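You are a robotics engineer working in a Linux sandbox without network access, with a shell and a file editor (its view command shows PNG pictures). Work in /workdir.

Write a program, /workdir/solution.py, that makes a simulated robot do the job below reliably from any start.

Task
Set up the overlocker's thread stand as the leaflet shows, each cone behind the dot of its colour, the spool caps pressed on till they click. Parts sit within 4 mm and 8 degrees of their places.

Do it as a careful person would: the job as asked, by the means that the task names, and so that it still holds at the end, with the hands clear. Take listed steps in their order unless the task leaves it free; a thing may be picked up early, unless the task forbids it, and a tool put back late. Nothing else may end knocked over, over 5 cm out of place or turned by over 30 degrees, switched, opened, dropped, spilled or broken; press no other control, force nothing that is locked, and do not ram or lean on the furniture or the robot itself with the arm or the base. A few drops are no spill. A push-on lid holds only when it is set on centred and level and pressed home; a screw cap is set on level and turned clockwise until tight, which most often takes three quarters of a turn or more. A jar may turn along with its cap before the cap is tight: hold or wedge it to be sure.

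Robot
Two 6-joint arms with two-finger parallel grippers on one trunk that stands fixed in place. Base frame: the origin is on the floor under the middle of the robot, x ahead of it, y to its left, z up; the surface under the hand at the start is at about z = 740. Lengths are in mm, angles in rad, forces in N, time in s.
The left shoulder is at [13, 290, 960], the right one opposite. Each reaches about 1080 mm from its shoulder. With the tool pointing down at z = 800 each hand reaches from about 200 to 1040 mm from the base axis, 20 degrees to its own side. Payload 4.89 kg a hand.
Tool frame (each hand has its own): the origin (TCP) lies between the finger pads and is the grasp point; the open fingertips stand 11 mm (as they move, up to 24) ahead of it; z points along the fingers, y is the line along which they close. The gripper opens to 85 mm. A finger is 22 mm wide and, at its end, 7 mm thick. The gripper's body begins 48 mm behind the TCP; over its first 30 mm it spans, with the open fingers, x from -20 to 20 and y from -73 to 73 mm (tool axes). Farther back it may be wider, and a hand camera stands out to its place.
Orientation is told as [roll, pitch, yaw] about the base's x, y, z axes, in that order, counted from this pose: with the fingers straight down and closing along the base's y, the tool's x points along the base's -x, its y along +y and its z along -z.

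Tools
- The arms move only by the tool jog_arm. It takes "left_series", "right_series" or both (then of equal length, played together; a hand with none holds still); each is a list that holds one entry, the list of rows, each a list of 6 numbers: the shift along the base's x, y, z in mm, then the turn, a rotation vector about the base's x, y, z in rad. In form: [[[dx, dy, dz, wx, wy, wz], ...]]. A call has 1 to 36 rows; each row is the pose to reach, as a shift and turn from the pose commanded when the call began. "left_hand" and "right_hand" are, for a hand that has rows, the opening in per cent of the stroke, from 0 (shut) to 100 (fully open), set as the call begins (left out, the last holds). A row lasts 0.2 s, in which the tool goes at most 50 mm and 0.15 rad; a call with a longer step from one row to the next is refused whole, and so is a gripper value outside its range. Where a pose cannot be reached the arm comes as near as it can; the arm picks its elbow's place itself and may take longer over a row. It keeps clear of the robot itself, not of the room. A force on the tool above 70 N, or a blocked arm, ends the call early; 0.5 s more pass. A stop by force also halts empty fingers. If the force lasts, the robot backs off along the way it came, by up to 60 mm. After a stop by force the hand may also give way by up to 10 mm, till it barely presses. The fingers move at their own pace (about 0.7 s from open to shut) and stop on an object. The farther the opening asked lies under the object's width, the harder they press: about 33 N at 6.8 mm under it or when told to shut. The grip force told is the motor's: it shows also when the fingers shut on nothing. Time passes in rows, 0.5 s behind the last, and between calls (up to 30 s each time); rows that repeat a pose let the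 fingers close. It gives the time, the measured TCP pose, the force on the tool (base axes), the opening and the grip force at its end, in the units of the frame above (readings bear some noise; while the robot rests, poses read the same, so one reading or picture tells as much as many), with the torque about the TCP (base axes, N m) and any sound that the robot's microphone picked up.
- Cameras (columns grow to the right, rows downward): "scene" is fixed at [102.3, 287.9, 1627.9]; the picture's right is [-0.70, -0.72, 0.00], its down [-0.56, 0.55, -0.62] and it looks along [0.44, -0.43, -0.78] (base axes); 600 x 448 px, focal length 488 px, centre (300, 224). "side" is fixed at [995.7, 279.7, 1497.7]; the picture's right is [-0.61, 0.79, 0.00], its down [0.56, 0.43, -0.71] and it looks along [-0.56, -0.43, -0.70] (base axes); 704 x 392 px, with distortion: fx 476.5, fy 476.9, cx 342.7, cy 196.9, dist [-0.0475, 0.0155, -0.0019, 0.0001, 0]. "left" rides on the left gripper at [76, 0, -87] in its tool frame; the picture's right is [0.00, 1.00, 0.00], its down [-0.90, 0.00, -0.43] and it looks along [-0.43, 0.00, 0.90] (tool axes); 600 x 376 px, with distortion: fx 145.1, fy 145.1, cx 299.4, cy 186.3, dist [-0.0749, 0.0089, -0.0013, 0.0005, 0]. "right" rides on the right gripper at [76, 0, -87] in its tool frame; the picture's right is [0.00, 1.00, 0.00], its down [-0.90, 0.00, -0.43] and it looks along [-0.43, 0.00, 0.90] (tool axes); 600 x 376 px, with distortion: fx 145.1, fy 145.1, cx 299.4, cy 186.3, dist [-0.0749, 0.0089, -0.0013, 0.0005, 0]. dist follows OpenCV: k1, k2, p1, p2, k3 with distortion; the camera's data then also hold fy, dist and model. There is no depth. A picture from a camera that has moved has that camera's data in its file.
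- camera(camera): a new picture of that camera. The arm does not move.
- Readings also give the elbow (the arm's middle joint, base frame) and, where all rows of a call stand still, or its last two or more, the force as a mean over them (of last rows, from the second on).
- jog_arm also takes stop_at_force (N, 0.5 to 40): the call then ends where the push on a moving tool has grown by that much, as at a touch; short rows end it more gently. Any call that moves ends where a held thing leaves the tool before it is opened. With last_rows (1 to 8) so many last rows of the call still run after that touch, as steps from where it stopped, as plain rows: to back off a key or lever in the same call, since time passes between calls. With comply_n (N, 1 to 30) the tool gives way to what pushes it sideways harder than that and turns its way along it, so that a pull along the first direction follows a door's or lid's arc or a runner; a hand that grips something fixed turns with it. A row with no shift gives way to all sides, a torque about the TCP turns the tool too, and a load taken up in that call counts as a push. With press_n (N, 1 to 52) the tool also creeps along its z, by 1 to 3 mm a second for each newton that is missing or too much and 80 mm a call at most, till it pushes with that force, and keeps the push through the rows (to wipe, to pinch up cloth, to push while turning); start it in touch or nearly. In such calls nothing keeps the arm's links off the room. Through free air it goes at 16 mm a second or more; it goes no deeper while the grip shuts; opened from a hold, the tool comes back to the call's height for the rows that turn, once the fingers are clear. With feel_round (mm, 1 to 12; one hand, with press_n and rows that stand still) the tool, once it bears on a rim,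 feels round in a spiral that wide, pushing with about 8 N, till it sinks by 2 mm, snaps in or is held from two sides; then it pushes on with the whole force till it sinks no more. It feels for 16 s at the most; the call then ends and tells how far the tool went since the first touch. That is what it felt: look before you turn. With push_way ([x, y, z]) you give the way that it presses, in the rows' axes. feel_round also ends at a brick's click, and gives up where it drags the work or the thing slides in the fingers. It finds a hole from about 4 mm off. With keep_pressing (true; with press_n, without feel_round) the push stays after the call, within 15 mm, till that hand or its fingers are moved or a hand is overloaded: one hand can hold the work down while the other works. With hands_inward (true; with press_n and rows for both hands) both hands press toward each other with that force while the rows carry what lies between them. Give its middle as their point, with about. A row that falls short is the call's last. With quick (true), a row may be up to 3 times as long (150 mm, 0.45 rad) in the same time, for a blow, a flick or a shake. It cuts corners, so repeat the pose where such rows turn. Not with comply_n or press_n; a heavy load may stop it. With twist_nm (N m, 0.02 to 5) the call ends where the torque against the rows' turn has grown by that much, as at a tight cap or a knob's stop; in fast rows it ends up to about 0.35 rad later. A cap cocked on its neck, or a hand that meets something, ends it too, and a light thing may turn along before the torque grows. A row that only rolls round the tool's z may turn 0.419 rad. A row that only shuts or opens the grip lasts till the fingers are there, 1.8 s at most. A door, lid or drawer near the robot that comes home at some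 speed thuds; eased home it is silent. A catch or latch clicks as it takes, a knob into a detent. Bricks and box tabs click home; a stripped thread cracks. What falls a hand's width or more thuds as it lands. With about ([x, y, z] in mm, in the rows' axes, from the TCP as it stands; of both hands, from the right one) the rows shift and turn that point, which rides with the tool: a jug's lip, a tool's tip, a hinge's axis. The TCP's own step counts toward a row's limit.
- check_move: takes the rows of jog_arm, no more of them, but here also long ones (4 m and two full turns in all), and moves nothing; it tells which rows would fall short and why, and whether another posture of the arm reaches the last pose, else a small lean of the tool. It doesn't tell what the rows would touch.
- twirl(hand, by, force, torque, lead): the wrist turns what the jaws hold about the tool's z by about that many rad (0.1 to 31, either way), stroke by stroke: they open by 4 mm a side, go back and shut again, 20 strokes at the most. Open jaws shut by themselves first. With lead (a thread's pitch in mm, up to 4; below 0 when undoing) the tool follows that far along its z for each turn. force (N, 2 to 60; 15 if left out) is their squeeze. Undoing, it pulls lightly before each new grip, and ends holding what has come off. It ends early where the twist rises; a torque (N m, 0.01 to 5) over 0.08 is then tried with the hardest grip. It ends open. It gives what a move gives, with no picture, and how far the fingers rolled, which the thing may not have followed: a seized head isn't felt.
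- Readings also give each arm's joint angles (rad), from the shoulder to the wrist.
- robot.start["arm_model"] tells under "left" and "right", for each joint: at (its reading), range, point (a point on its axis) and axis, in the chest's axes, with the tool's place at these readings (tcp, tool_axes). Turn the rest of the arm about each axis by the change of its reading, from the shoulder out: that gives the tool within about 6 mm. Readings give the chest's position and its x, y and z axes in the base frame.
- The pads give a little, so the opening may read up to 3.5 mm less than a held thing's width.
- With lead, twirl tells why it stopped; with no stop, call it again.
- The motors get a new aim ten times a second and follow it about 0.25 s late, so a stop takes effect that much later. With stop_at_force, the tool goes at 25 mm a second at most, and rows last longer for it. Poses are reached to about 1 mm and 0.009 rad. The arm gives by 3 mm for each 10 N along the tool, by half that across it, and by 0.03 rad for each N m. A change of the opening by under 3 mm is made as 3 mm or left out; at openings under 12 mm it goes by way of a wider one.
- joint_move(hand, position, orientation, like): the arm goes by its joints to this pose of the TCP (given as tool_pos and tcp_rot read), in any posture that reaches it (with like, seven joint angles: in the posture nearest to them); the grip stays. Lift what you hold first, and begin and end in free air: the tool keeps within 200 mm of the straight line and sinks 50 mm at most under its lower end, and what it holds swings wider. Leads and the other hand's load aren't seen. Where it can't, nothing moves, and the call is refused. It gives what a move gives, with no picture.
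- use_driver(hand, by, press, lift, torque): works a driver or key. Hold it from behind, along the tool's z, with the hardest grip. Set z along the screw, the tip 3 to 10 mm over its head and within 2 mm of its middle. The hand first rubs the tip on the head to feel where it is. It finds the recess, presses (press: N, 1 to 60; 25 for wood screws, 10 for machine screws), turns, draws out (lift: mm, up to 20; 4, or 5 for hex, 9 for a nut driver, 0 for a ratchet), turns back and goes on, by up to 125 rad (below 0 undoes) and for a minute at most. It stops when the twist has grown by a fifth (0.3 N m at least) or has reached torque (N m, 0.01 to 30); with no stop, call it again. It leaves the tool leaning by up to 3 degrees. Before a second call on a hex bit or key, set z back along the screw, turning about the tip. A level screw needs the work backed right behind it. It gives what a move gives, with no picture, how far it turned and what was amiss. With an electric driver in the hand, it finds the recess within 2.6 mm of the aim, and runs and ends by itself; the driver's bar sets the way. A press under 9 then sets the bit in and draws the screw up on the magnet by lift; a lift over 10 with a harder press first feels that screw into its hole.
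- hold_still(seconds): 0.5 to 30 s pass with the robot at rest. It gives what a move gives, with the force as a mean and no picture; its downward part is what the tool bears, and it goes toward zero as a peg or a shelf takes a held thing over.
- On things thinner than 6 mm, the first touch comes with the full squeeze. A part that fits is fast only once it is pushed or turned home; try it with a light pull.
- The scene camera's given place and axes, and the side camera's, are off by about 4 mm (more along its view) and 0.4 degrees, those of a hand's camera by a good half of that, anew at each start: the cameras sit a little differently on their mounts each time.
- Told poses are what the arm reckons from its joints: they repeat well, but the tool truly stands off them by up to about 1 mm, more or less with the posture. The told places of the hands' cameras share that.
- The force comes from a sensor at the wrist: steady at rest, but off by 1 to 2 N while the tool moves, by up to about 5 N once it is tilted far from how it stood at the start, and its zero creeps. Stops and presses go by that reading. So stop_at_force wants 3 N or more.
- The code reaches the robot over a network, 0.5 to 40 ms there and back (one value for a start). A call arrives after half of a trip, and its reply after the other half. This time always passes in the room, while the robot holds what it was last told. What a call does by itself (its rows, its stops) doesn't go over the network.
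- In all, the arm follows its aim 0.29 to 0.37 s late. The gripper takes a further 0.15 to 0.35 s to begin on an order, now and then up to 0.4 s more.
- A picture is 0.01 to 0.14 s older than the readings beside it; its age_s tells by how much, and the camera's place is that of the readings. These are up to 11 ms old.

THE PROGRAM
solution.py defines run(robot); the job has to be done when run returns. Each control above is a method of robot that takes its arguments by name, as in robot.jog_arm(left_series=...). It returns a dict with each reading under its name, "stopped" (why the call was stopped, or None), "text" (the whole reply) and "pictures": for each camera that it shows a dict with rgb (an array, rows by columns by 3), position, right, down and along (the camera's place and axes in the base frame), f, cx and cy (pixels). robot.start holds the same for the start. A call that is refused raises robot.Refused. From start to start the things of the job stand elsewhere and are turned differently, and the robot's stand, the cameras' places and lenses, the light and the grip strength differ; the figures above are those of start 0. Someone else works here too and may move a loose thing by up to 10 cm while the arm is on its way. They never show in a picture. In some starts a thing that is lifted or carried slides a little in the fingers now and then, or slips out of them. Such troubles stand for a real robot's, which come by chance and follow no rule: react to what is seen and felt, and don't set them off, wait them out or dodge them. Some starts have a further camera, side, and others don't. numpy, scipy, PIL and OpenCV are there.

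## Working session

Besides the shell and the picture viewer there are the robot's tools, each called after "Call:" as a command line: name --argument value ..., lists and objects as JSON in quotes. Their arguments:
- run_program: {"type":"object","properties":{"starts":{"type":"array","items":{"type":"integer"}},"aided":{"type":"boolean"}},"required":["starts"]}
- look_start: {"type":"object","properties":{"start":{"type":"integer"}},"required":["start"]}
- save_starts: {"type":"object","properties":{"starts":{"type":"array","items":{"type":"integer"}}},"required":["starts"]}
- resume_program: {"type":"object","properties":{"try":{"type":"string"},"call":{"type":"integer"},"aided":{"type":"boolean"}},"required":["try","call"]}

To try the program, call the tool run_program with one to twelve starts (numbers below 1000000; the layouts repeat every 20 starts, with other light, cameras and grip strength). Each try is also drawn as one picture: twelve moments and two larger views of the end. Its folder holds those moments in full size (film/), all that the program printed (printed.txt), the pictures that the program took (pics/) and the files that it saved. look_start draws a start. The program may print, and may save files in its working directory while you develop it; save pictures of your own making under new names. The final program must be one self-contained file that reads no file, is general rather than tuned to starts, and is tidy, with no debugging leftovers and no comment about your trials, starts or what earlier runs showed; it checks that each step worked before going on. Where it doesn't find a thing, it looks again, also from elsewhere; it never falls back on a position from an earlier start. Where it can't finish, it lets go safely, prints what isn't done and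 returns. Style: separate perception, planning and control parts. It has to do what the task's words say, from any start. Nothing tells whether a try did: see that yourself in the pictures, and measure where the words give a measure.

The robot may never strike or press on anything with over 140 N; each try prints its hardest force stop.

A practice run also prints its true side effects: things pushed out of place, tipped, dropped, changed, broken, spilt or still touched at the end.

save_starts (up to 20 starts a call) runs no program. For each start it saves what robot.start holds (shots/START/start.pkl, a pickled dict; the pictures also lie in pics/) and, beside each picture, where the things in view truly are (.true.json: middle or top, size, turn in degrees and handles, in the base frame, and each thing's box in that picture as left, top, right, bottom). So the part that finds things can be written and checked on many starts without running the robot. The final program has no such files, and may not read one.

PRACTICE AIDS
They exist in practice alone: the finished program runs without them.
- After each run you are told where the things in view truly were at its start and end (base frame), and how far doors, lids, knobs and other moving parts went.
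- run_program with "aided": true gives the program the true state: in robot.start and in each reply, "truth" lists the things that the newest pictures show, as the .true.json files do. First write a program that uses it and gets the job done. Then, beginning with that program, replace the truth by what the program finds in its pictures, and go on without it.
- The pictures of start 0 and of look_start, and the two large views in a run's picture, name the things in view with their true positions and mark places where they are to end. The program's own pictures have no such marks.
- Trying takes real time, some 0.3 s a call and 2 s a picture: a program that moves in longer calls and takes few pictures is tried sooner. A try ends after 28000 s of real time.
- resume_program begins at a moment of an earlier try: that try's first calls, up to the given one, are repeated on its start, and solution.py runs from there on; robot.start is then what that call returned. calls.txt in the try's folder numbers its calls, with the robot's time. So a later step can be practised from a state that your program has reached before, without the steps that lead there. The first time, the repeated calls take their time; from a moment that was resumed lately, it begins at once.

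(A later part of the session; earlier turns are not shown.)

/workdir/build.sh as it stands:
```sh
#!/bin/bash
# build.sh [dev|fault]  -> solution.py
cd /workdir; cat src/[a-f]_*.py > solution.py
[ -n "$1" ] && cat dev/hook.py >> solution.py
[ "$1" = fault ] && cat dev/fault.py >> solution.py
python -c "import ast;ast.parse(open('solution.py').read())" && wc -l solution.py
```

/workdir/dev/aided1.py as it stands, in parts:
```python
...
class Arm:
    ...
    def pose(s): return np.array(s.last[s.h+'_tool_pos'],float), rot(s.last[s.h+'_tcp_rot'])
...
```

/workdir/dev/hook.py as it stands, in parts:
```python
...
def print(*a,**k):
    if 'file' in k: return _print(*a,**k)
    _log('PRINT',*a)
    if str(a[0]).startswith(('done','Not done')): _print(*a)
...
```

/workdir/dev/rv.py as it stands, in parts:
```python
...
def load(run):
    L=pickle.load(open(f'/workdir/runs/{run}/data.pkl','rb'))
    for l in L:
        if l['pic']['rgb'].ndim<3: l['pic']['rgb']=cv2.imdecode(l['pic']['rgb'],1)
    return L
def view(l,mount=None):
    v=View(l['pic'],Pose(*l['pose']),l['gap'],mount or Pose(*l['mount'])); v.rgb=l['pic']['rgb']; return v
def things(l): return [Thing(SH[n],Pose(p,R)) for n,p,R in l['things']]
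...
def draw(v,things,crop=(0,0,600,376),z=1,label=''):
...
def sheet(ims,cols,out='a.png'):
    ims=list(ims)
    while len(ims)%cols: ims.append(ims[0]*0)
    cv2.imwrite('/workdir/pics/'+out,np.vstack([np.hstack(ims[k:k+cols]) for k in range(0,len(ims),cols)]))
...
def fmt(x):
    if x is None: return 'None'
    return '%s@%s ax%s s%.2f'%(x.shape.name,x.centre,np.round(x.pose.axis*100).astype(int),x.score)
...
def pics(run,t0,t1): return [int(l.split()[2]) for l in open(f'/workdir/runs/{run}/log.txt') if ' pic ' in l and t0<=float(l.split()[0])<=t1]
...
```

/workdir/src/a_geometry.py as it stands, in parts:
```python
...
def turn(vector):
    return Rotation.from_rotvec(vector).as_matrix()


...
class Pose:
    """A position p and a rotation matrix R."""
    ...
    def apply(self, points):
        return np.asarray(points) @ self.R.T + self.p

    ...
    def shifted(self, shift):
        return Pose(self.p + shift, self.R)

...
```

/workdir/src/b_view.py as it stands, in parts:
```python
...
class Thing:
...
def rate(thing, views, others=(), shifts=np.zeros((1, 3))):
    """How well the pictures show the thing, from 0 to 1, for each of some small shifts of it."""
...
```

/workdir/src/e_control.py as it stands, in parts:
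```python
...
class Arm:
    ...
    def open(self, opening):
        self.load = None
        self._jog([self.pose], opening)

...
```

```bash
cd /workdir && cat dev/hook.py dev/fault.py dev/rv.py dev/hunts.py dev/lg.sh dev/ed.py
```

```text
# ---- dev hook ----
import pickle, time, traceback, collections
_OUT=open('log.txt','w'); _PICS=[]; _S=dict(job=None,truth=[],clock=0,taps=0); _ERR=[]
def _log(*a): print('%.1f'%_S['clock'],*a,file=_OUT,flush=True)
np.set_printoptions(precision=1,suppress=True,linewidth=220)
def _fmt(x):
    if isinstance(x,Thing): return '%s@%s ax%s s%.2f'%(x.shape.name,x.centre,np.round(x.pose.axis*100).astype(int),x.score)+_vs(x)
    if isinstance(x,Pose): return 'P%s z%s y%s'%(x.p,np.round(x.axis*100).astype(int),np.round(x.R[:,1]*100).astype(int))
    if isinstance(x,Plan): return 'Plan lean %.2f above %s w %.0f give %.1f spot %s'%(x.grip.lean,x.grip.from_above,x.grip.width,x.grip.give,x.spot and _fmt(x.spot))
    if isinstance(x,(list,tuple)): return '['+', '.join(map(_fmt,x))+']'
    if isinstance(x,(View,Planner,Terrain)): return type(x).__name__
    if isinstance(x,(Shape,Arm)): return x.name
    if isinstance(x,float): return '%.2f'%x
    return str(x)
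def _vs(x):
    n=x.shape.name; n={'base':'thread stand base','mast':'square mast'}.get(n,'overlocker cone' if n.endswith(' cone') else n)
    c=x.pose.apply([-19,0,10]) if x.shape is GUIDE else x.centre
    T=[t for t in _S['truth'] if t['name']==n]
    if not T: return ''
    t=min(T,key=lambda t:np.linalg.norm(c-t['centre'])); return ' (err %s tilt %s)'%(c-t['centre'],t['tilt'])
def _trace(cls,name,args=True):
    f=getattr(cls,name) if cls else globals()[name]
    def g(*a,**k):
        t0=time.process_time()
        try: r=f(*a,**k)
        except Mishap as e: _log('  !',name,e); raise
        _log(name,_fmt(a[1:] if cls else a[:2]) if args else '','->',_fmt(r),'cpu%.1f'%(time.process_time()-t0)); return r
    if cls: setattr(cls,name,g)
    else: globals()[name]=g
for n in ('measure','locate','check_seated','slide_home','look_for_base','relocate_base','set_down','pick','attempt'): _trace(Job,n)
_trace(Planner,'to_seat',False); _trace(Planner,'to_mat',False); _trace(Job,'make_room'); _trace(Scene,'find_strays',False); _trace(Scene,'examine',False); _trace(Planner,'landing',False); _trace(None,'find_pushed',False); _trace(None,'measure_load'); _trace(None,'calibrate'); _trace(None,'read_dots',False)
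def _after(cls,name,fn):
    f=getattr(cls,name)
    def g(s,*a,**k):
        r=f(s,*a,**k); fn(s,r,*a); return r
    setattr(cls,name,g)
_after(Scene,'take_stock',lambda s,r,v:[_log('  stock',_fmt(t)) for t in s.things()[1:]+[s.mat]])
_after(Scene,'follow_base',lambda s,r,*a:_log('follow_base',r,_fmt(s.base)))
def _sh(s,r,step,level):
    if not r: _S['taps']+=1; _ERR.append(step.shape.name)
    if s.arm.load: _log('  short %.1f'%(s.arm.held().pose.p[2]-level),_fmt(s.arm.held()))
_after(Job,'slide_home',_sh)
class _Robot:
    def __init__(s,r): s.r=r; s.start=r.start; s.Refused=r.Refused; s.n=0
    def __getattr__(s,name):
        def call(**k):
            if name=='jog_arm': k=_fault(s,k)
            r=getattr(s.r,name)(**k); s.n+=1
            _S['clock']=r.get('clock',_S['clock']); _S['truth']=r.get('truth',[]) or _S['truth']
            h='left' if 'left_series' in k else 'right'
            extra=[l for l in r['text'].split('\n') if not l.startswith(('clock','left_','right_','chest')) and 'joints allow' not in l]
            if name=='jog_arm': _log('   jog',h[0],len(k[h+'_series'][0]),r[h+'_tool_pos'],r[h+'_tcp_rot'],'F',r[h+'_wrist_force'],'gap',r[h+'_finger_gap'],extra or '')
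            elif name=='check_move' and 'every' not in r['text']: _log('   check',r['text'][:230])
            elif name=='camera':
                a=getattr(_S['job'],k['camera']); p=dict(r['pictures'][k['camera']]); p['rgb']=cv2.imencode('.png',np.asarray(p['rgb']))[1]
                _PICS.append(dict(pic=p,h=a.name,pose=(a.pose.p,a.pose.R),gap=a.gap,mount=(a.mount.p,a.mount.R),truth=r.get('truth'),clock=_S['clock'],tag=str(len(_PICS)),
                    things=[(t.shape.name,t.pose.p,t.pose.R) for t in (_S['job'].scene.things() if _S['job'].scene else [])+([a.held()] if a.load else [])]))
                _log('   pic',len(_PICS)-1)
            return r
        return call
def _fault(s,k): return k
_print=print
def print(*a,**k):
    if 'file' in k: return _print(*a,**k)
    _log('PRINT',*a)
    if str(a[0]).startswith(('done','Not done')): _print(*a)
def run(robot):
    t0=time.process_time(); r=_Robot(robot); _S['job']=job=Job(r)
    try: job.run()
    except Exception: traceback.print_exc(); _log(traceback.format_exc())
    finally:
        pickle.dump(_PICS,open('data.pkl','wb'))
        print('done %d/18 clock %.0f cpu %.0f calls %d pics %d taps %s'%(sum(s.done for s in job.steps),_S['clock'],time.process_time()-t0,r.n,len(_PICS),dict(collections.Counter(_ERR))))


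# ---- fault injection: open the gripper during some carries ----
import random
_F=dict(rng=None,seen=set())
FAULT=dict(spindle=0.3,holder=0.3,cone=0.3,cap=0.3,mast=0.5,guide=0.5)
def _fault(s,k):
    job=_S['job']; arm=job.arm
    if _F['rng'] is None: _F['rng']=random.Random(str(s.start['left_tool_pos'])+str(np.asarray(s.start['pictures']['left']['rgb']).sum()))
    rng=_F['rng']
    if not (arm and arm.load) or 'stop_at_force' in k: return k
    rows=k[arm.name+'_series'][0]; key=len(job.scene.fitted),arm.load.shape.name
    if len(rows)<12 or key in _F['seen']: return k
    _F['seen'].add(key)
    if rng.random()>FAULT[arm.load.shape.name.split()[-1]]: return k
    n=rng.randrange(1,len(rows)); rep=s.r.jog_arm(**{arm.name+'_series':[rows[:n]]})
    if rep['stopped']: return {arm.name+'_series':[[[0]*6]]}
    d=np.array(rows[n])-rows[n-1]; d[3:]=0
    s.r.jog_arm(**{arm.name+'_series':[[list(map(float,d*i*0.6)) for i in (1,2,3)]],arm.name+'_hand':(arm.width+14)/0.85})
    print('FAULT',arm.load.shape.name,'row',n,'of',len(rows),rep[arm.name+'_tool_pos'])
    arm.width=200
    return {arm.name+'_series':[[[0]*6]]}
"""helpers to replay dev-hook data: L=load(run); v=view(L[i]); T=things(L[i])"""
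import pickle,glob,os,time,sys
for f in sorted(glob.glob('/workdir/src/[a-f]_*.py')): exec(compile(open(f).read(),f,'exec'))
np.set_printoptions(precision=1,suppress=True,linewidth=220)
SH={s.name:s for s in [base_shape(),RACK,SPINDLE,HOLDER,CAP,MAST,GUIDE,*CONES.values()]}
def load(run):
    L=pickle.load(open(f'/workdir/runs/{run}/data.pkl','rb'))
    for l in L:
        if l['pic']['rgb'].ndim<3: l['pic']['rgb']=cv2.imdecode(l['pic']['rgb'],1)
    return L
def view(l,mount=None):
    v=View(l['pic'],Pose(*l['pose']),l['gap'],mount or Pose(*l['mount'])); v.rgb=l['pic']['rgb']; return v
def things(l): return [Thing(SH[n],Pose(p,R)) for n,p,R in l['things']]
def truth(l,name): return [t for t in l['truth'] or [] if t['name']==name]
def draw(v,things,crop=(0,0,600,376),z=1,label=''):
    x0,y0,x1,y1=crop
    im=cv2.resize((255*(v.rgb[y0:y1,x0:x1,::-1]/255)**.7).astype(np.uint8),None,fx=z,fy=z,interpolation=cv2.INTER_CUBIC)
    f=lambda uv: ((uv-[x0,y0]+.5)*z-.5)
    for t in things:
        P,N=v.outline(t,[o for o in things if o is not t])
        for q in f(v.project(P)):
            if np.abs(q).max()<5000: cv2.circle(im,(int(round(q[0])),int(round(q[1]))),1 if z>1.5 else 0,(0,255,0),-1)
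    cv2.putText(im,str(label),(3,14),0,0.5,(255,0,255),1)
    return im
def sheet(ims,cols,out='a.png'):
    ims=list(ims)
    while len(ims)%cols: ims.append(ims[0]*0)
    cv2.imwrite('/workdir/pics/'+out,np.vstack([np.hstack(ims[k:k+cols]) for k in range(0,len(ims),cols)]))
def show(run,idx,crop=(150,40,450,280),z=2,cols=3,over=True):
    L=load(run) if isinstance(run,str) else run
    sheet([draw(view(L[i]),things(L[i]) if over else [],crop,z,i) for i in idx],cols)
def fmt(x):
    if x is None: return 'None'
    return '%s@%s ax%s s%.2f'%(x.shape.name,x.centre,np.round(x.pose.axis*100).astype(int),x.score)
def ortho(v,x0,x1,y0,y1,z,res=1.0):
    xs=np.arange(x0,x1,res); ys=np.arange(y0,y1,res)
    P=np.stack(np.meshgrid(xs,ys,[z],indexing='ij'),-1)[:,:,0]
    im=sample(np.ascontiguousarray(v.rgb[:,:,::-1]),v.project(P)); im=(255*(im/255.)**.7).astype(np.uint8)
    for x in range(int(np.ceil(x0/100))*100,int(x1),100): im[int((x-x0)/res),::5]=(255,0,255); cv2.putText(im,str(x),(0,int((x-x0)/res)),0,.35,(0,0,255))
    for y in range(int(np.ceil(y0/100))*100,int(y1),100): im[::5,int((y-y0)/res)]=(255,0,255); cv2.putText(im,str(y),(int((y-y0)/res),10),0,.35,(0,0,255))
    return im
def pics(run,t0,t1): return [int(l.split()[2]) for l in open(f'/workdir/runs/{run}/log.txt') if ' pic ' in l and t0<=float(l.split()[0])<=t1]
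def scene_of(run,l,but=None):
    T=things(l); sc=Scene(T[0]); k=[t.shape for t in T].index(RACK)
    sc.fitted=[(t.shape,T[0].pose.inverse()*t.pose) for t in T[1:k]]; sc.rack=T[k]; sc.loose=T[k+1:]
    m=[x for x in open(f'/workdir/runs/{run}/log.txt') if 'stock mat@' in x][-1].split('[')[1].split(']')[0].split()
    sc.mat=Thing(MAT,Pose((float(m[0]),float(m[1]),sc.level-9))); sc.leaflet_x=sc.mat.pose.p[0]+180
    return sc
TN={'base':'thread stand base','mast':'square mast'}
def err(x,l):
    n=x.shape.name; n=TN.get(n,'overlocker cone' if n.endswith(' cone') else n)
    T=[t for ll in l for t in truth(ll,n)]
    if not T: return ''
    c=x.pose.apply([-19,0,10]) if x.shape is GUIDE else x.centre
    t=min(T,key=lambda t:np.linalg.norm(c-t['centre'])); return ' err%s t%s'%(c-t['centre'],t['tilt'])
"""replays the first sweep after each drop / loss: hunts.py run..."""
exec(open('/workdir/dev/rv.py').read())
for run in sys.argv[1:]:
    L=load(run); lines=open(f'/workdir/runs/{run}/log.txt').read().split('\n'); pend=None; P=[]; pos=None
    for x in lines:
        if '   jog' in x: pos=np.array(eval(x[x.index('['):x.index(']')+1]))
        if ' pic ' in x: P.append(int(x.split()[2]))
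        if 'PRINT' in x and ('slipped' in x or 'does not show' in x): pend=(x.split(': the ')[1].split(' slipped')[0].split(' does')[0],pos)
        if 'find_strays' in x and pend:
            l=[L[i] for i in P[-3:]]; sc=scene_of(run,l[-1]); V=[view(a) for a in l]; t=time.time()
            F=sc.find_strays(SH[pend[0]],V,pend[1][:2],(170,220),[])
            print(run[4:],x.split()[0],P[-3:],'%.0fs'%(time.time()-t),' | '.join(fmt(f)+err(f,l) for f in F[:3]).replace('  ',' ')); pend=None
#!/bin/bash
# lg.sh run t0 t1 [width] : condensed log
awk -v a=$2 -v b=$3 '$1>=a && $1<=b' /workdir/runs/$1/log.txt | grep -v "   pic\|jog.*\] gap [0-9.]* $\|changed by as much\|follow_base True\|attempt .*True\|^[0-9.]* locate\|^[0-9.]* pick \[\|slide_home\|  ! " | sed 's/ cpu[0-9.]*//; s/  */ /g; s/\[ /[/g; s/ mm along the base//; s/, \[View[^]]*\], [0-9.]*//' | cut -c1-${4:-230}
def sub(f,a,b,n=1):
    f='/workdir/src/'+f if '/' not in f else f
    s=open(f).read(); assert s.count(a)>=1,(f,a); assert n==0 or s.count(a)==n,(f,a,s.count(a)); open(f,'w').write(s.replace(a,b))
def between(f,a,b,new):
    """replace from the start of a up to (not including) b"""
    f='/workdir/src/'+f if '/' not in f else f
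    s=open(f).read(); assert s.count(a)==1,(f,a,s.count(a)); i=s.index(a); j=s.index(b,i+1) if b else len(s); open(f,'w').write(s[:i]+new+s[j:])
```

```bash
cd /workdir && ./build.sh dev
```

```text
2038 solution.py
```

Call:
run_program --starts '[111,112,118,119]'

```text
start 111: the program ran to its end; ended at 767 s after 475 calls; force stops 0; side effects: none; picture: runs/015_start111/film.png
truly, at the start (base frame, mm): thread stand base middle [545.0, -40.0, 761.0], turned -90.0 degrees; spindle middle [595.0, 325.0, 797.0], turned -90.0 degrees; cone holder middle [413.0, -278.0, 762.0], turned 174.0 degrees; overlocker cone middle [395.0, 170.0, 782.0], turned -90.0 degrees; spindle middle [595.0, 280.0, 797.0], turned -90.0 degrees; cone holder middle [402.0, -345.0, 762.0], turned -176.0 degrees; overlocker cone middle [485.0, 250.0, 782.0], turned -90.0 degrees; spindle middle [595.0, 235.0, 797.0], turned -90.0 degrees; cone holder middle [673.0, -272.0, 758.0], turned 89.0 degrees; overlocker cone middle [495.0, 160.0, 782.0], turned -90.0 degrees; spindle middle [595.0, 190.0, 797.0], turned -90.0 degrees; cone holder middle [464.0, -391.0, 762.0], turned 80.0 degrees; overlocker cone middle [395.0, 260.0, 782.0], turned -90.0 degrees; square mast middle [595.0, 145.0, 824.0], turned -90.0 degrees; thread guide middle [401.0, -40.0, 759.0], turned -90.0 degrees; spool cap middle [536.0, -252.0, 760.0], turned -101.0 degrees
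truly, at the end (base frame, mm): thread stand base middle [545.0, -40.0, 761.0], turned -90.0 degrees; spindle middle [537.0, -136.0, 803.0], turned -90.0 degrees; cone holder middle [537.0, -72.0, 786.0], turned 145.0 degrees; overlocker cone middle [537.0, 57.0, 810.0], turned -90.0 degrees; spindle middle [537.0, -72.0, 803.0], turned -101.0 degrees; cone holder middle [538.0, -8.0, 786.0], turned 155.0 degrees; overlocker cone middle [538.0, -7.0, 810.0], turned -90.0 degrees; spindle middle [537.0, -8.0, 803.0], turned -89.0 degrees; cone holder middle [537.0, -136.0, 786.0], turned 152.0 degrees; overlocker cone middle [538.0, -71.0, 810.0], turned -90.0 degrees; spindle middle [537.0, 56.0, 803.0], turned -89.0 degrees; cone holder middle [537.0, 56.0, 786.0], turned 80.0 degrees; overlocker cone middle [537.0, -136.0, 810.0], turned -90.0 degrees; square mast middle [581.0, -40.0, 830.0], turned -90.0 degrees; thread guide middle [561.0, -40.0, 899.0], turned -90.0 degrees; spool cap middle [537.0, -136.0, 848.0], turned -133.0 degrees
done 18/18 clock 767 cpu 68 calls 475 pics 124 taps {}

start 112: the program ran to its end; ended at 752 s after 471 calls; force stops 0; side effects: none; picture: runs/015_start112/film.png
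truly, at the start (base frame, mm): thread stand base middle [495.0, -90.0, 761.0], turned -90.0 degrees; spindle middle [545.0, 275.0, 797.0], turned -90.0 degrees; cone holder middle [408.0, -440.0, 762.0], turned 138.0 degrees; overlocker cone middle [345.0, 120.0, 782.0], turned -90.0 degrees; spindle middle [545.0, 230.0, 797.0], turned -90.0 degrees; cone holder middle [335.0, -457.0, 762.0], turned -15.0 degrees; overlocker cone middle [435.0, 200.0, 782.0], turned -90.0 degrees; spindle middle [545.0, 185.0, 797.0], turned -90.0 degrees; cone holder middle [425.0, -290.0, 762.0], turned -90.0 degrees; overlocker cone middle [445.0, 110.0, 782.0], turned -90.0 degrees; spindle middle [545.0, 140.0, 797.0], turned -90.0 degrees; cone holder middle [584.0, -465.0, 762.0], turned 65.0 degrees; overlocker cone middle [345.0, 210.0, 782.0], turned -90.0 degrees; square mast middle [545.0, 95.0, 824.0], turned -90.0 degrees; thread guide middle [353.0, -60.0, 759.0], turned -118.0 degrees; spool cap middle [500.0, -290.0, 760.0], turned -90.0 degrees
truly, at the end (base frame, mm): thread stand base middle [495.0, -90.0, 761.0], turned -90.0 degrees; spindle middle [487.0, -186.0, 803.0], turned -90.0 degrees; cone holder middle [487.0, -122.0, 786.0], turned 157.0 degrees; overlocker cone middle [488.0, 6.0, 810.0], turned -90.0 degrees; spindle middle [487.0, -122.0, 803.0], turned -79.0 degrees; cone holder middle [487.0, 6.0, 786.0], turned -31.0 degrees; overlocker cone middle [487.0, -58.0, 810.0], turned -90.0 degrees; spindle middle [487.0, -58.0, 803.0], turned -90.0 degrees; cone holder middle [488.0, -186.0, 786.0], turned -60.0 degrees; overlocker cone middle [487.0, -122.0, 810.0], turned -105.0 degrees; spindle middle [487.0, 6.0, 803.0], turned -88.0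 degrees; cone holder middle [487.0, -57.0, 786.0], turned 126.0 degrees; overlocker cone middle [487.0, -186.0, 810.0], turned -89.0 degrees; square mast middle [531.0, -90.0, 830.0], turned -90.0 degrees; thread guide middle [512.0, -91.0, 899.0], turned -90.0 degrees; spool cap middle [487.0, -186.0, 848.0], turned -75.0 degrees
done 18/18 clock 752 cpu 70 calls 471 pics 125 taps {}

start 118: the program ran to its end; ended at 743 s after 453 calls; force stops 0; side effects: none; picture: runs/015_start118/film.png
truly, at the start (base frame, mm): thread stand base middle [545.0, -90.0, 761.0], turned -90.0 degrees; spindle middle [595.0, 275.0, 797.0], turned -90.0 degrees; cone holder middle [466.0, -296.0, 762.0], turned 139.0 degrees; overlocker cone middle [409.0, 137.0, 782.0], turned -125.0 degrees; spindle middle [595.0, 230.0, 797.0], turned -90.0 degrees; cone holder middle [471.0, -437.0, 762.0], turned -44.0 degrees; overlocker cone middle [485.0, 200.0, 782.0], turned -90.0 degrees; spindle middle [595.0, 185.0, 797.0], turned -90.0 degrees; cone holder middle [567.0, -442.0, 762.0], turned -74.0 degrees; overlocker cone middle [495.0, 110.0, 782.0], turned -90.0 degrees; spindle middle [595.0, 140.0, 797.0], turned -90.0 degrees; cone holder middle [357.0, -375.0, 762.0], turned 10.0 degrees; overlocker cone middle [406.0, 214.0, 782.0], turned -90.0 degrees; square mast middle [595.0, 95.0, 824.0], turned -90.0 degrees; thread guide middle [443.0, -116.0, 759.0], turned 87.0 degrees; spool cap middle [550.0, -290.0, 760.0], turned -90.0 degrees
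truly, at the end (base frame, mm): thread stand base middle [545.0, -90.0, 761.0], turned -90.0 degrees; spindle middle [537.0, -186.0, 803.0], turned -60.0 degrees; cone holder middle [537.0, -186.0, 786.0], turned 154.0 degrees; overlocker cone middle [537.0, 7.0, 810.0], turned -124.0 degrees; spindle middle [537.0, -122.0, 803.0], turned -91.0 degrees; cone holder middle [537.0, 6.0, 786.0], turned -59.0 degrees; overlocker cone middle [537.0, -58.0, 810.0], turned -90.0 degrees; spindle middle [537.0, -58.0, 803.0], turned -92.0 degrees; cone holder middle [537.0, -58.0, 786.0], turned -73.0 degrees; overlocker cone middle [537.0, -122.0, 810.0], turned -90.0 degrees; spindle middle [537.0, 6.0, 803.0], turned -90.0 degrees; cone holder middle [537.0, -122.0, 786.0], turned -5.0 degrees; overlocker cone middle [537.0, -185.0, 810.0], turned -90.0 degrees; square mast middle [581.0, -90.0, 830.0], turned -90.0 degrees; thread guide middle [561.0, -90.0, 899.0], turned -90.0 degrees; spool cap middle [537.0, -186.0, 848.0], turned -90.0 degrees
done 18/18 clock 743 cpu 58 calls 453 pics 118 taps {}

start 119: the program ran to its end; ended at 716 s after 424 calls; force stops 0; side effects: none; picture: runs/015_start119/film.png
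truly, at the start (base frame, mm): thread stand base middle [795.0, -40.0, 761.0], turned -90.0 degrees; spindle middle [845.0, 325.0, 797.0], turned -90.0 degrees; cone holder middle [804.0, -386.0, 762.0], turned -74.0 degrees; overlocker cone middle [645.0, 170.0, 782.0], turned -90.0 degrees; spindle middle [845.0, 280.0, 797.0], turned -90.0 degrees; cone holder middle [591.0, -383.0, 762.0], turned -167.0 degrees; overlocker cone middle [719.0, 245.0, 782.0], turned -22.0 degrees; spindle middle [845.0, 235.0, 797.0], turned -90.0 degrees; cone holder middle [574.0, -312.0, 759.0], turned -44.0 degrees; overlocker cone middle [745.0, 160.0, 782.0], turned -90.0 degrees; spindle middle [845.0, 190.0, 797.0], turned -90.0 degrees; cone holder middle [692.0, -341.0, 762.0], turned -164.0 degrees; overlocker cone middle [642.0, 274.0, 782.0], turned 173.0 degrees; square mast middle [845.0, 145.0, 824.0], turned -90.0 degrees; thread guide middle [651.0, -40.0, 759.0], turned -90.0 degrees; spool cap middle [800.0, -240.0, 760.0], turned -90.0 degrees
truly, at the end (base frame, mm): thread stand base middle [795.0, -40.0, 761.0], turned -90.0 degrees; spindle middle [787.0, -136.0, 803.0], turned -164.0 degrees; cone holder middle [787.0, -7.0, 786.0], turned -103.0 degrees; overlocker cone middle [787.0, 57.0, 810.0], turned -90.0 degrees; spindle middle [787.0, -72.0, 803.0], turned -90.0 degrees; cone holder middle [787.0, 57.0, 786.0], turned 179.0 degrees; overlocker cone middle [788.0, -7.0, 810.0], turned -22.0 degrees; spindle middle [787.0, -8.0, 803.0], turned -90.0 degrees; cone holder middle [788.0, -135.0, 786.0], turned 19.0 degrees; overlocker cone middle [788.0, -71.0, 810.0], turned -89.0 degrees; spindle middle [787.0, 57.0, 803.0], turned -90.0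 degrees; cone holder middle [787.0, -72.0, 786.0], turned 167.0 degrees; overlocker cone middle [788.0, -135.0, 810.0], turned 78.0 degrees; square mast middle [831.0, -39.0, 830.0], turned -180.0 degrees; thread guide middle [811.0, -40.0, 899.0], turned -90.0 degrees; spool cap middle [787.0, -136.0, 848.0], turned -106.0 degrees
done 18/18 clock 716 cpu 54 calls 424 pics 112 taps {'mast': 1}
```

View /workdir/runs/015_start119/film.png

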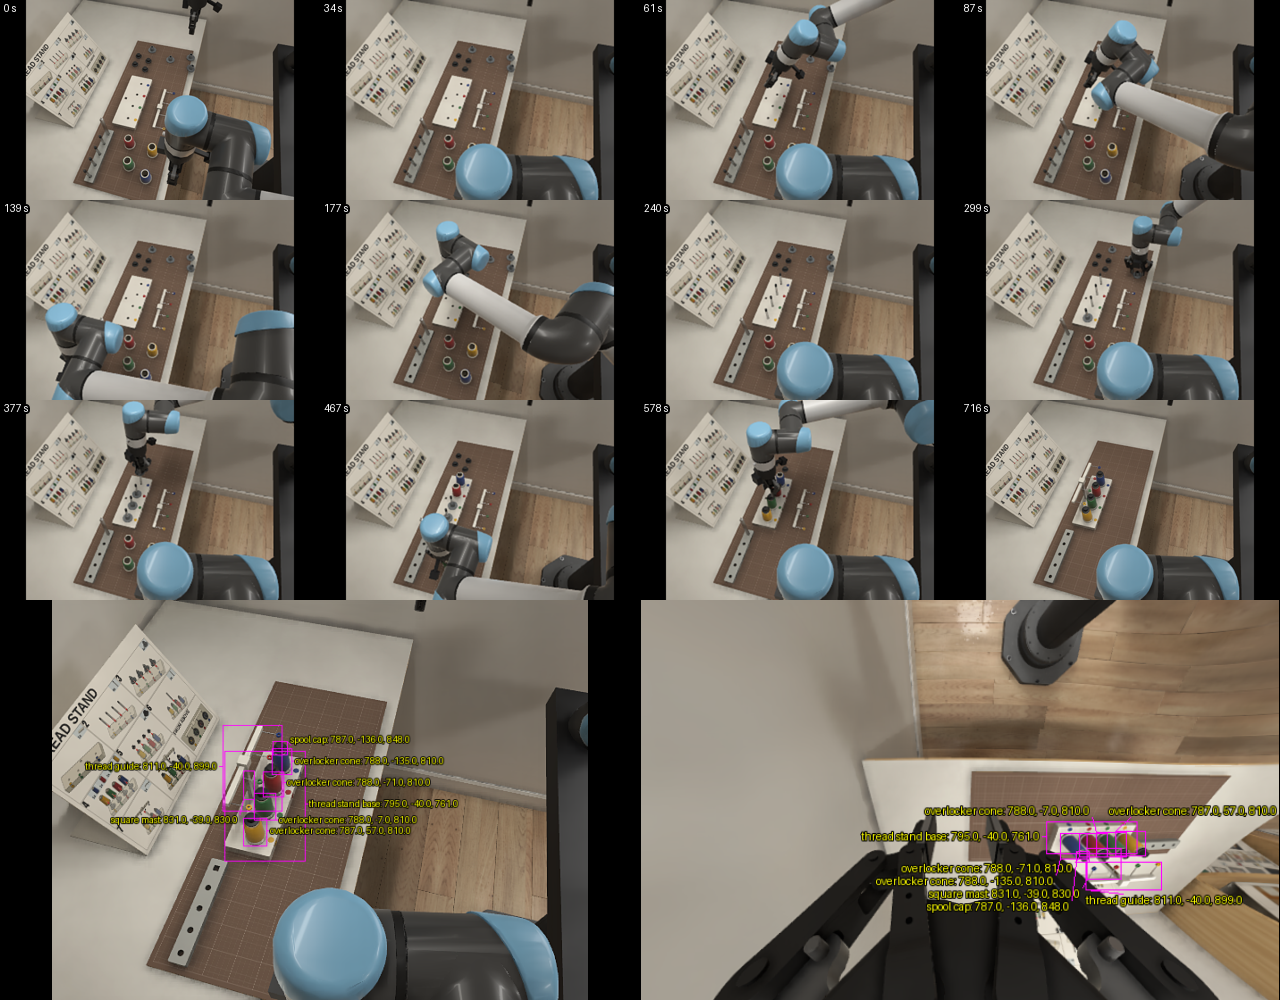

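```bash
cd /workdir && grep -h PRINT runs/015_*/log.txt; dev/lg.sh 015_start119 590 680 | grep -v "^[0-9.]* *jog" | head -40; ls runs/015_start119 runs/015_start119/film
```

```text
706.7 PRINT thread guide at +0 mm along the base: the thread guide slipped out of the left hand
766.8 PRINT done 18/18 clock 767 cpu 68 calls 475 pics 124 taps {}
417.5 PRINT red cone at -32 mm along the base: the red cone does not show in its seat
689.4 PRINT thread guide at +0 mm along the base: the thread guide is no longer there
751.5 PRINT done 18/18 clock 752 cpu 70 calls 471 pics 125 taps {}
151.7 PRINT spindle at -96 mm along the base: the spindle does not show in its seat
742.8 PRINT done 18/18 clock 743 cpu 58 calls 453 pics 118 taps {}
715.8 PRINT done 18/18 clock 716 cpu 54 calls 424 pics 112 taps {'mast': 1}
595.9 measure_load [View, spool cap@[786.8 -72. 882.6] ax[-1 0 100] s0.00] -> spool cap@[786.8 -72. 883.1] ax[-1 0 100] s0.60
603.6 short -1.9 spool cap@[788.7 -71.8 846.4] ax[-1 0 100] s0.00
608.6 check_seated [spool cap at -32] -> True
611.9 measure [spool cap@[799.9 -241. 759.4] ax[0 0 100] s0.69] -> True
611.9 to_seat -> Plan lean 0.00 above True w 20 give 3.5 spot None
614.8 measure [spool cap@[800. -240.7 759.9] ax[0 0 100] s0.69] -> True
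617.4 measure [spool cap@[799.9 -240.8 760.1] ax[0 0 100] s0.67] -> True
624.1 measure_load [View, spool cap@[787. -136.6 882.3] ax[0 0 100] s0.00] -> spool cap@[787. -136.6 882.2] ax[0 0 100] s0.53
632.0 short -0.9 spool cap@[788. -136.5 847.4] ax[-1 0 100] s0.00
634.5 check_seated [spool cap at -96] -> True
646.2 measure [mast@[844.8 146.9 823.2] ax[0 0 100] s0.45] -> True
646.2 to_seat -> Plan lean -0.20 above True w 10 give 3.5 spot None
648.4 measure [mast@[845. 147.3 823.3] ax[0 0 100] s0.54] -> True
653.1 measure [mast@[845.1 147.6 823.2] ax[0 0 100] s0.53] -> True
662.0 measure_load [View, mast@[830.9 -41.1 868.3] ax[0 0 100] s0.00] -> mast@[830.9 -41. 870.2] ax[0 0 100] s0.67
667.8 short 20.0 mast@[831.8 -38.6 850.3] ax[0 0 100] s0.00
670.7 measure_load [View, mast@[831.1 -38.6 866.2] ax[0 0 100] s0.00] -> mast@[831.1 -38.6 868.1] ax[0 0 100] s0.74
677.3 short 2.1 mast@[832.2 -39.2 832.4] ax[-1 0 100] s0.00
680.0 check_seated [mast at +0] -> True
runs/015_start119:
calls.txt
data.pkl
film
film.png
log.txt
pics
printed.txt
solution.py

runs/015_start119/film:
00_0s.png
01_34s.png
02_61s.png
03_87s.png
04_139s.png
05_177s.png
06_240s.png
07_299s.png
08_377s.png
09_467s.png
10_578s.png
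11_716s.png
```

```bash
cd /workdir && dev/lg.sh 015_start118 135 185 | head -40; echo; dev/lg.sh 015_start112 400 450 | head -40; python - <<'E'
exec(open('dev/rv.py').read())
print(pics('015_start118',140,152),pics('015_start112',405,418))
E
```

```text
137.4 measure_load [View, spindle@[536.5 -185.7 839.5] ax[0 0 100] s0.00] -> spindle@[536.5 -185.6 817.1] ax[0 0 100] s0.37
144.3 short -5.1 spindle@[536.8 -186.1 797.2] ax[0 0 100] s0.00
151.7 check_seated [spindle at -96] -> False
151.7 PRINT spindle at -96: the spindle does not show in its seat
163.2 find_pushed -> P[593.7 183.9 749.2] z[0 0 100] y[0 100 0]
163.2 find_strays -> [spindle@[542.3 -143.7 776.9] ax[4 100 0] s0.46]
180.9 examine -> spindle@[542.5 -144.2 777.4] ax[4 100 0] s0.50
184.1 measure [spindle@[542.6 -142.4 777. ] ax[4 100 0] s0.52] -> True
184.1 to_seat -> Plan lean -0.79 above True w 10 give 3.5 spot None

401.5 measure_load [View, red cone@[487. -122.1 903.6] ax[0 0 100] s0.00] -> red cone@[486.9 -122. 883. ] ax[0 0 100] s0.39
410.3 short 5.7 red cone@[487.5 -116.1 815.9] ax[0 -1 100] s0.00
417.5 check_seated [red cone at -32] -> False
417.5 PRINT red cone at -32: the red cone does not show in its seat
428.1 find_strays -> [red cone@[488.4 -90.5 810.3] ax[0 0 100] s0.45]
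445.3 examine -> red cone@[488.4 -90.5 809.6] ax[0 0 100] s0.55
[20, 21] [65, 66]
```

```bash
cd /workdir && awk '$1>=125 && $1<=152' runs/015_start118/log.txt | cut -c1-200; echo; awk '$1>=392 && $1<=418' runs/015_start112/log.txt | cut -c1-200;  python - <<'E'
exec(open('dev/rv.py').read())
A=load('015_start118'); B=load('015_start112')
sheet([draw(view(L[i]),things(L[i]) if o else [],(150,40,450,280),2,i) for o in (0,) for L,i in ((A,19),(A,20),(A,21),(B,64),(B,65),(B,66))],3)
E
```

```text
126.8    jog l 12 [593.6, 276.2, 830.1] [0.004, 0.002, -1.564] F [0.3, 0.3, 0.3] gap 26.9 
126.8    pic 18
126.8 measure [spindle@[594.  276.9 796.1] ax[  0   0 100] s0.72, [View, View, View], 1.50] -> True cpu0.1
128.2    jog l 1 [593.7, 276.2, 829.9] [0.004, 0.002, -1.564] F [0.4, 0.2, 0.3] gap 10.1 
129.7    jog l 4 [593.6, 276.6, 862.8] [0.004, 0.002, -1.564] F [0.3, 0.2, -0.6] gap 10.1 
129.7 pick [spindle@[594.  276.9 796.1] ax[  0   0 100] s0.72, Plan lean 0.00 above True w 10 give 3.5 spot None, View] -> None cpu0.3
137.4    jog l 35 [536.6, -186.3, 873.5] [-0.003, -0.002, -1.572] F [-0.1, 0.2, -0.8] gap 10.1 
137.4    pic 19
137.4 measure_load [View, spindle@[ 536.5 -185.7  839.5] ax[  0   0 100] s0.00] -> spindle@[ 536.5 -185.6  817.1] ax[  0   0 100] s0.37 cpu0.0
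137.4 follow_base True base@[544.5 -89.  760.3] ax[  0   0 100] s0.93
139.0    jog l 4 [537.3, -185.3, 884.9] [0.003, 0.005, -1.573] F [1.3, 0.3, 0.2] gap 10.1 
140.5    jog l 4 [536.3, -186.0, 884.4] [-0.009, 0.005, -1.564] F [0.2, 0.4, 0.2] gap 10.1 
141.9    jog l 4 [536.5, -186.5, 884.8] [-0.003, -0.002, -1.573] F [1.0, 0.2, -0.1] gap 10.1 
144.3    jog l 8 [536.9, -186.8, 853.6] [-0.002, -0.002, -1.573] F [0.9, 0.0, 1.3] gap 10.1 ["stopped in row 8 (left hand): the force on the tool changed by as much as was asked; the commanded pose no
144.3 slide_home [spindle at -96 mm along the base, 754.32] -> True cpu0.0
144.3   short -5.1 spindle@[ 536.8 -186.1  797.2] ax[  0   0 100] s0.00
146.0    jog l 1 [536.8, -186.8, 853.6] [-0.002, -0.002, -1.573] F [0.9, 0.1, 0.3] gap 27.7 
147.2    jog l 3 [536.5, -186.7, 895.3] [-0.002, -0.002, -1.573] F [0.9, 0.5, -0.5] gap 27.7 
147.2    pic 20
151.7    jog l 18 [612.9, -184.7, 927.7] [0.005, 0.005, -0.004] F [0.5, 0.4, 0.5] gap 27.7 
151.7    pic 21
151.7 check_seated [spindle at -96 mm along the base] -> False cpu0.2
151.7   ! attempt the spindle does not show in its seat
151.7 PRINT spindle at -96 mm along the base: the spindle does not show in its seat

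392.6    jog l 10 [445.2, 110.1, 804.7] [-0.004, -0.002, -1.571] F [0.6, 0.7, -2.1] gap 62.0 
392.6    pic 63
392.6 measure [red cone@[445.2 109.8 782.2] ax[  0   0 100] s0.83, [View, View, View], 1.50] -> True cpu0.2
394.9    jog l 1 [445.1, 110.2, 804.9] [-0.004, -0.002, -1.571] F [1.0, 0.7, -1.8] gap 40.0 
396.1    jog l 3 [445.2, 110.1, 819.9] [-0.004, -0.002, -1.571] F [-0.3, 0.2, -2.4] gap 40.0 
396.1 pick [red cone@[445.2 109.8 782.2] ax[  0   0 100] s0.83, Plan lean 0.00 above True w 40 give 3.5 spot None, View] -> None cpu0.5
401.5    jog l 24 [486.9, -121.8, 926.1] [0.003, -0.004, -1.571] F [0.1, 0.9, -2.5] gap 36.8 
401.5    pic 64
401.5 measure_load [View, red cone@[ 487.  -122.1  903.6] ax[  0   0 100] s0.00] -> red cone@[ 486.9 -122.   883. ] ax[  0   0 100] s0.39 cpu0.0
401.5 follow_base True base@[494.8 -90.  761.2] ax[  0   0 100] s0.85
403.1    jog l 4 [487.2, -121.9, 936.2] [-0.002, 0.005, -1.58] F [0.5, 1.1, -2.5] gap 36.8 
404.4    jog l 4 [486.8, -121.6, 935.2] [-0.005, -0.007, -1.571] F [-0.3, 0.5, -2.0] gap 36.8 
407.5    jog l 19 [486.4, -120.4, 884.7] [-0.005, -0.004, -1.569] F [-0.3, 3.6, -1.3] gap 36.8 ["stopped in row 13 (left hand): the force on the tool changed by as much as was asked; the commanded pos
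410.3    jog l 13 [487.8, -116.5, 859.0] [-0.004, 0.01, -1.567] F [0.3, 5.0, -1.7] gap 36.5 ["stopped in row 11 (left hand): the force on the tool changed by as much as was asked; the commanded pose n
410.3 slide_home [red cone at -32 mm along the base, 777.14] -> True cpu0.0
410.3   short 5.7 red cone@[ 487.5 -116.1  815.9] ax[  0  -1 100] s0.00
411.9    jog l 1 [488.3, -116.7, 859.1] [-0.004, 0.007, -1.567] F [0.0, 1.1, -1.8] gap 61.2 
413.1    jog l 3 [487.9, -118.1, 896.5] [-0.004, 0.007, -1.567] F [0.4, -0.1, -2.3] gap 61.2 
413.1    pic 65
417.5    jog l 18 [562.7, -121.9, 950.3] [0.0, 0.002, -0.005] F [0.1, 0.6, -2.1] gap 61.2 
417.5    pic 66
417.5 check_seated [red cone at -32 mm along the base] -> False cpu0.3
417.5   ! attempt the red cone does not show in its seat
417.5 PRINT red cone at -32 mm along the base: the red cone does not show in its seat
```

View /workdir/pics/a.png

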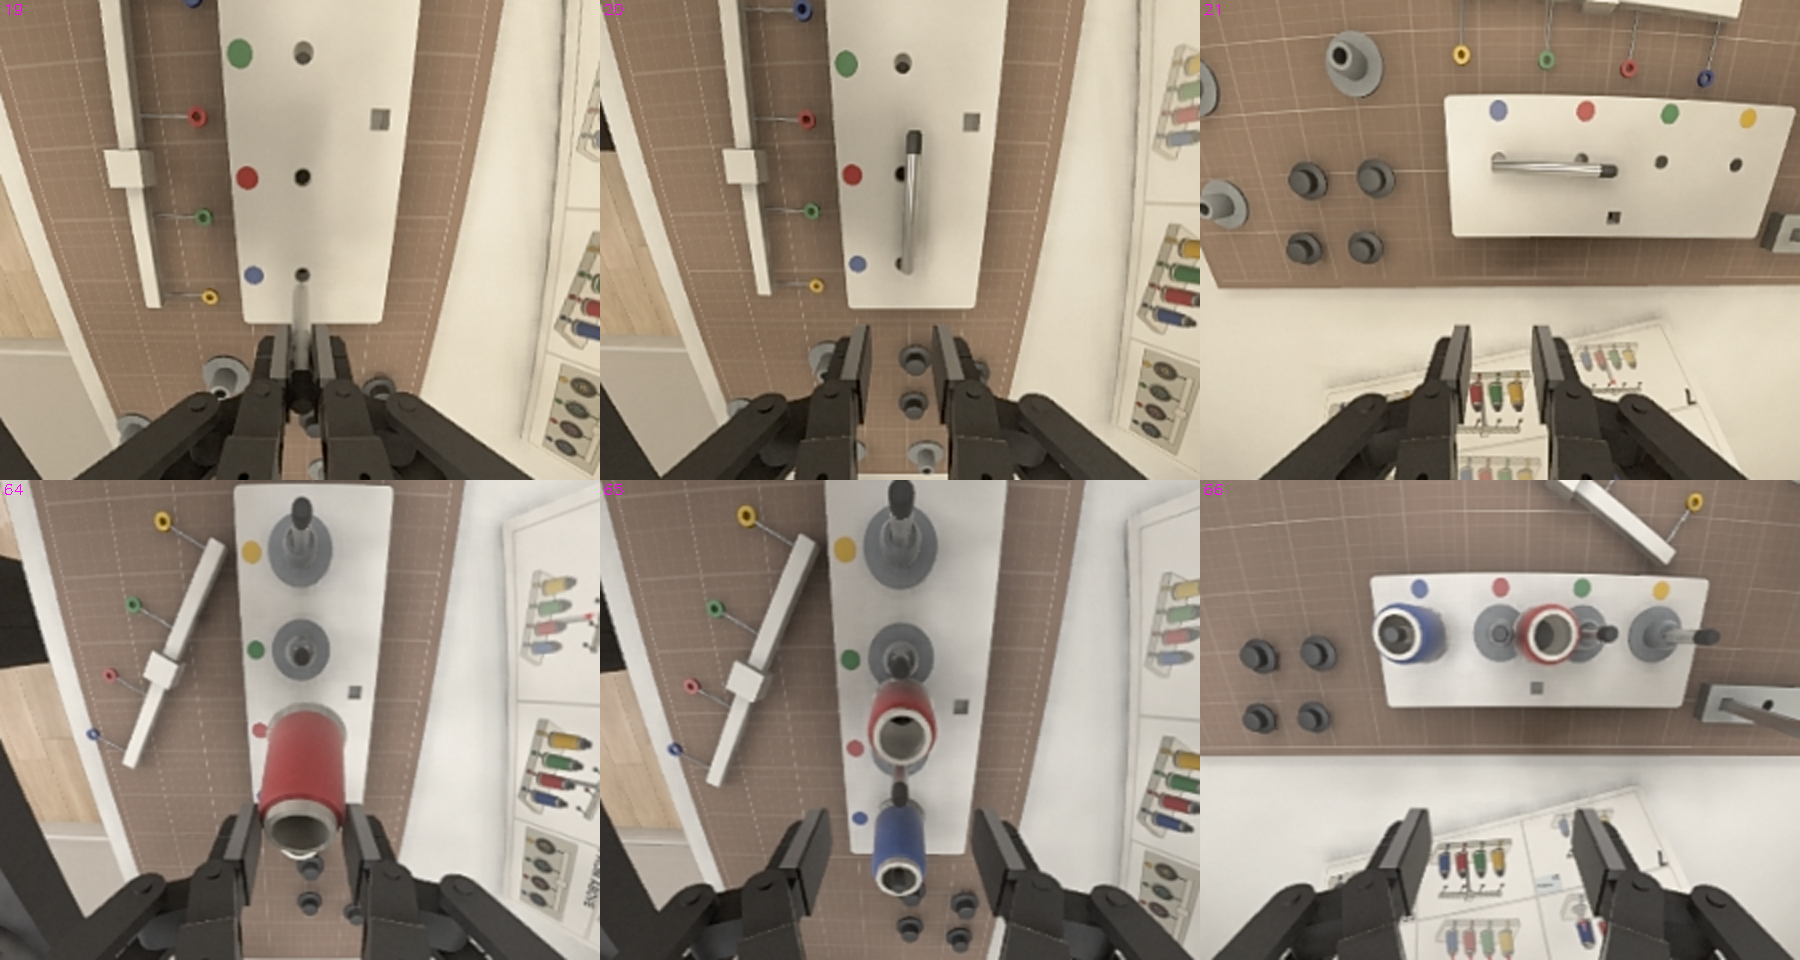

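```bash
cd /workdir && python - <<'E'
exec(open('dev/rv.py').read())
A=load('015_start118'); B=load('015_start112')
ims=[]
for L,i in ((A,19),(B,64)):
    v=view(L[i]); T=things(L[i]); ld=T[-1]; oth=T[:-1]
    print('expected',fmt(ld), 'tool',v.tool.p)
    ims.append(draw(v,[ld],(220,110,380,290),4,'exp'))
    res=[]
    for pitch in np.arange(-0.8,0.81,0.05):
        for dx in np.arange(-20,21,2.):
            ax=v.tool.R[:,1]; piv=v.tool.apply(12*Z)
            R=turn(pitch*ax); P=Pose(piv+R@(ld.pose.p-piv)+dx*v.tool.R[:,0],R@ld.pose.R)
            sl=np.arange(-6,26.,2)
            s=rate(Thing(ld.shape,P),[v],oth,-sl[:,None]*Z)
            res.append((s.max(),pitch,dx,sl[s.argmax()],P))
    res.sort(key=lambda r:-r[0])
    for r in res[:6]: print(np.round(r[:4],2).tolist())
    r=res[0]; ims.append(draw(v,[Thing(ld.shape,r[4].shifted(-r[3]*Z))],(220,110,380,290),4,'best'))
    ims.append(draw(v,[],(220,110,380,290),4,'raw'))
sheet(ims,3)
E
```

```text
expected spindle@[ 536.5 -185.7  839.5] ax[  0   0 100] s0.00 tool [ 536.6 -186.3  873.5]
[0.57, -0.7, 0.0, -2.0]
[0.49, -0.2, 10.0, 4.0]
[0.49, 0.0, 2.0, 20.0]
[0.48, 0.2, -4.0, 0.0]
[0.48, 0.0, 4.0, 18.0]
[0.48, 0.4, -16.0, 6.0]
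expected red cone@[ 487.  -122.1  903.6] ax[  0   0 100] s0.00 tool [ 486.9 -121.8  926.1]
[0.56, 0.3, 8.0, 20.0]
[0.55, 0.3, 6.0, 24.0]
[0.55, 0.25, 8.0, 20.0]
[0.53, 0.25, 10.0, 16.0]
[0.53, 0.25, 6.0, 22.0]
[0.53, 0.3, 10.0, 18.0]
```

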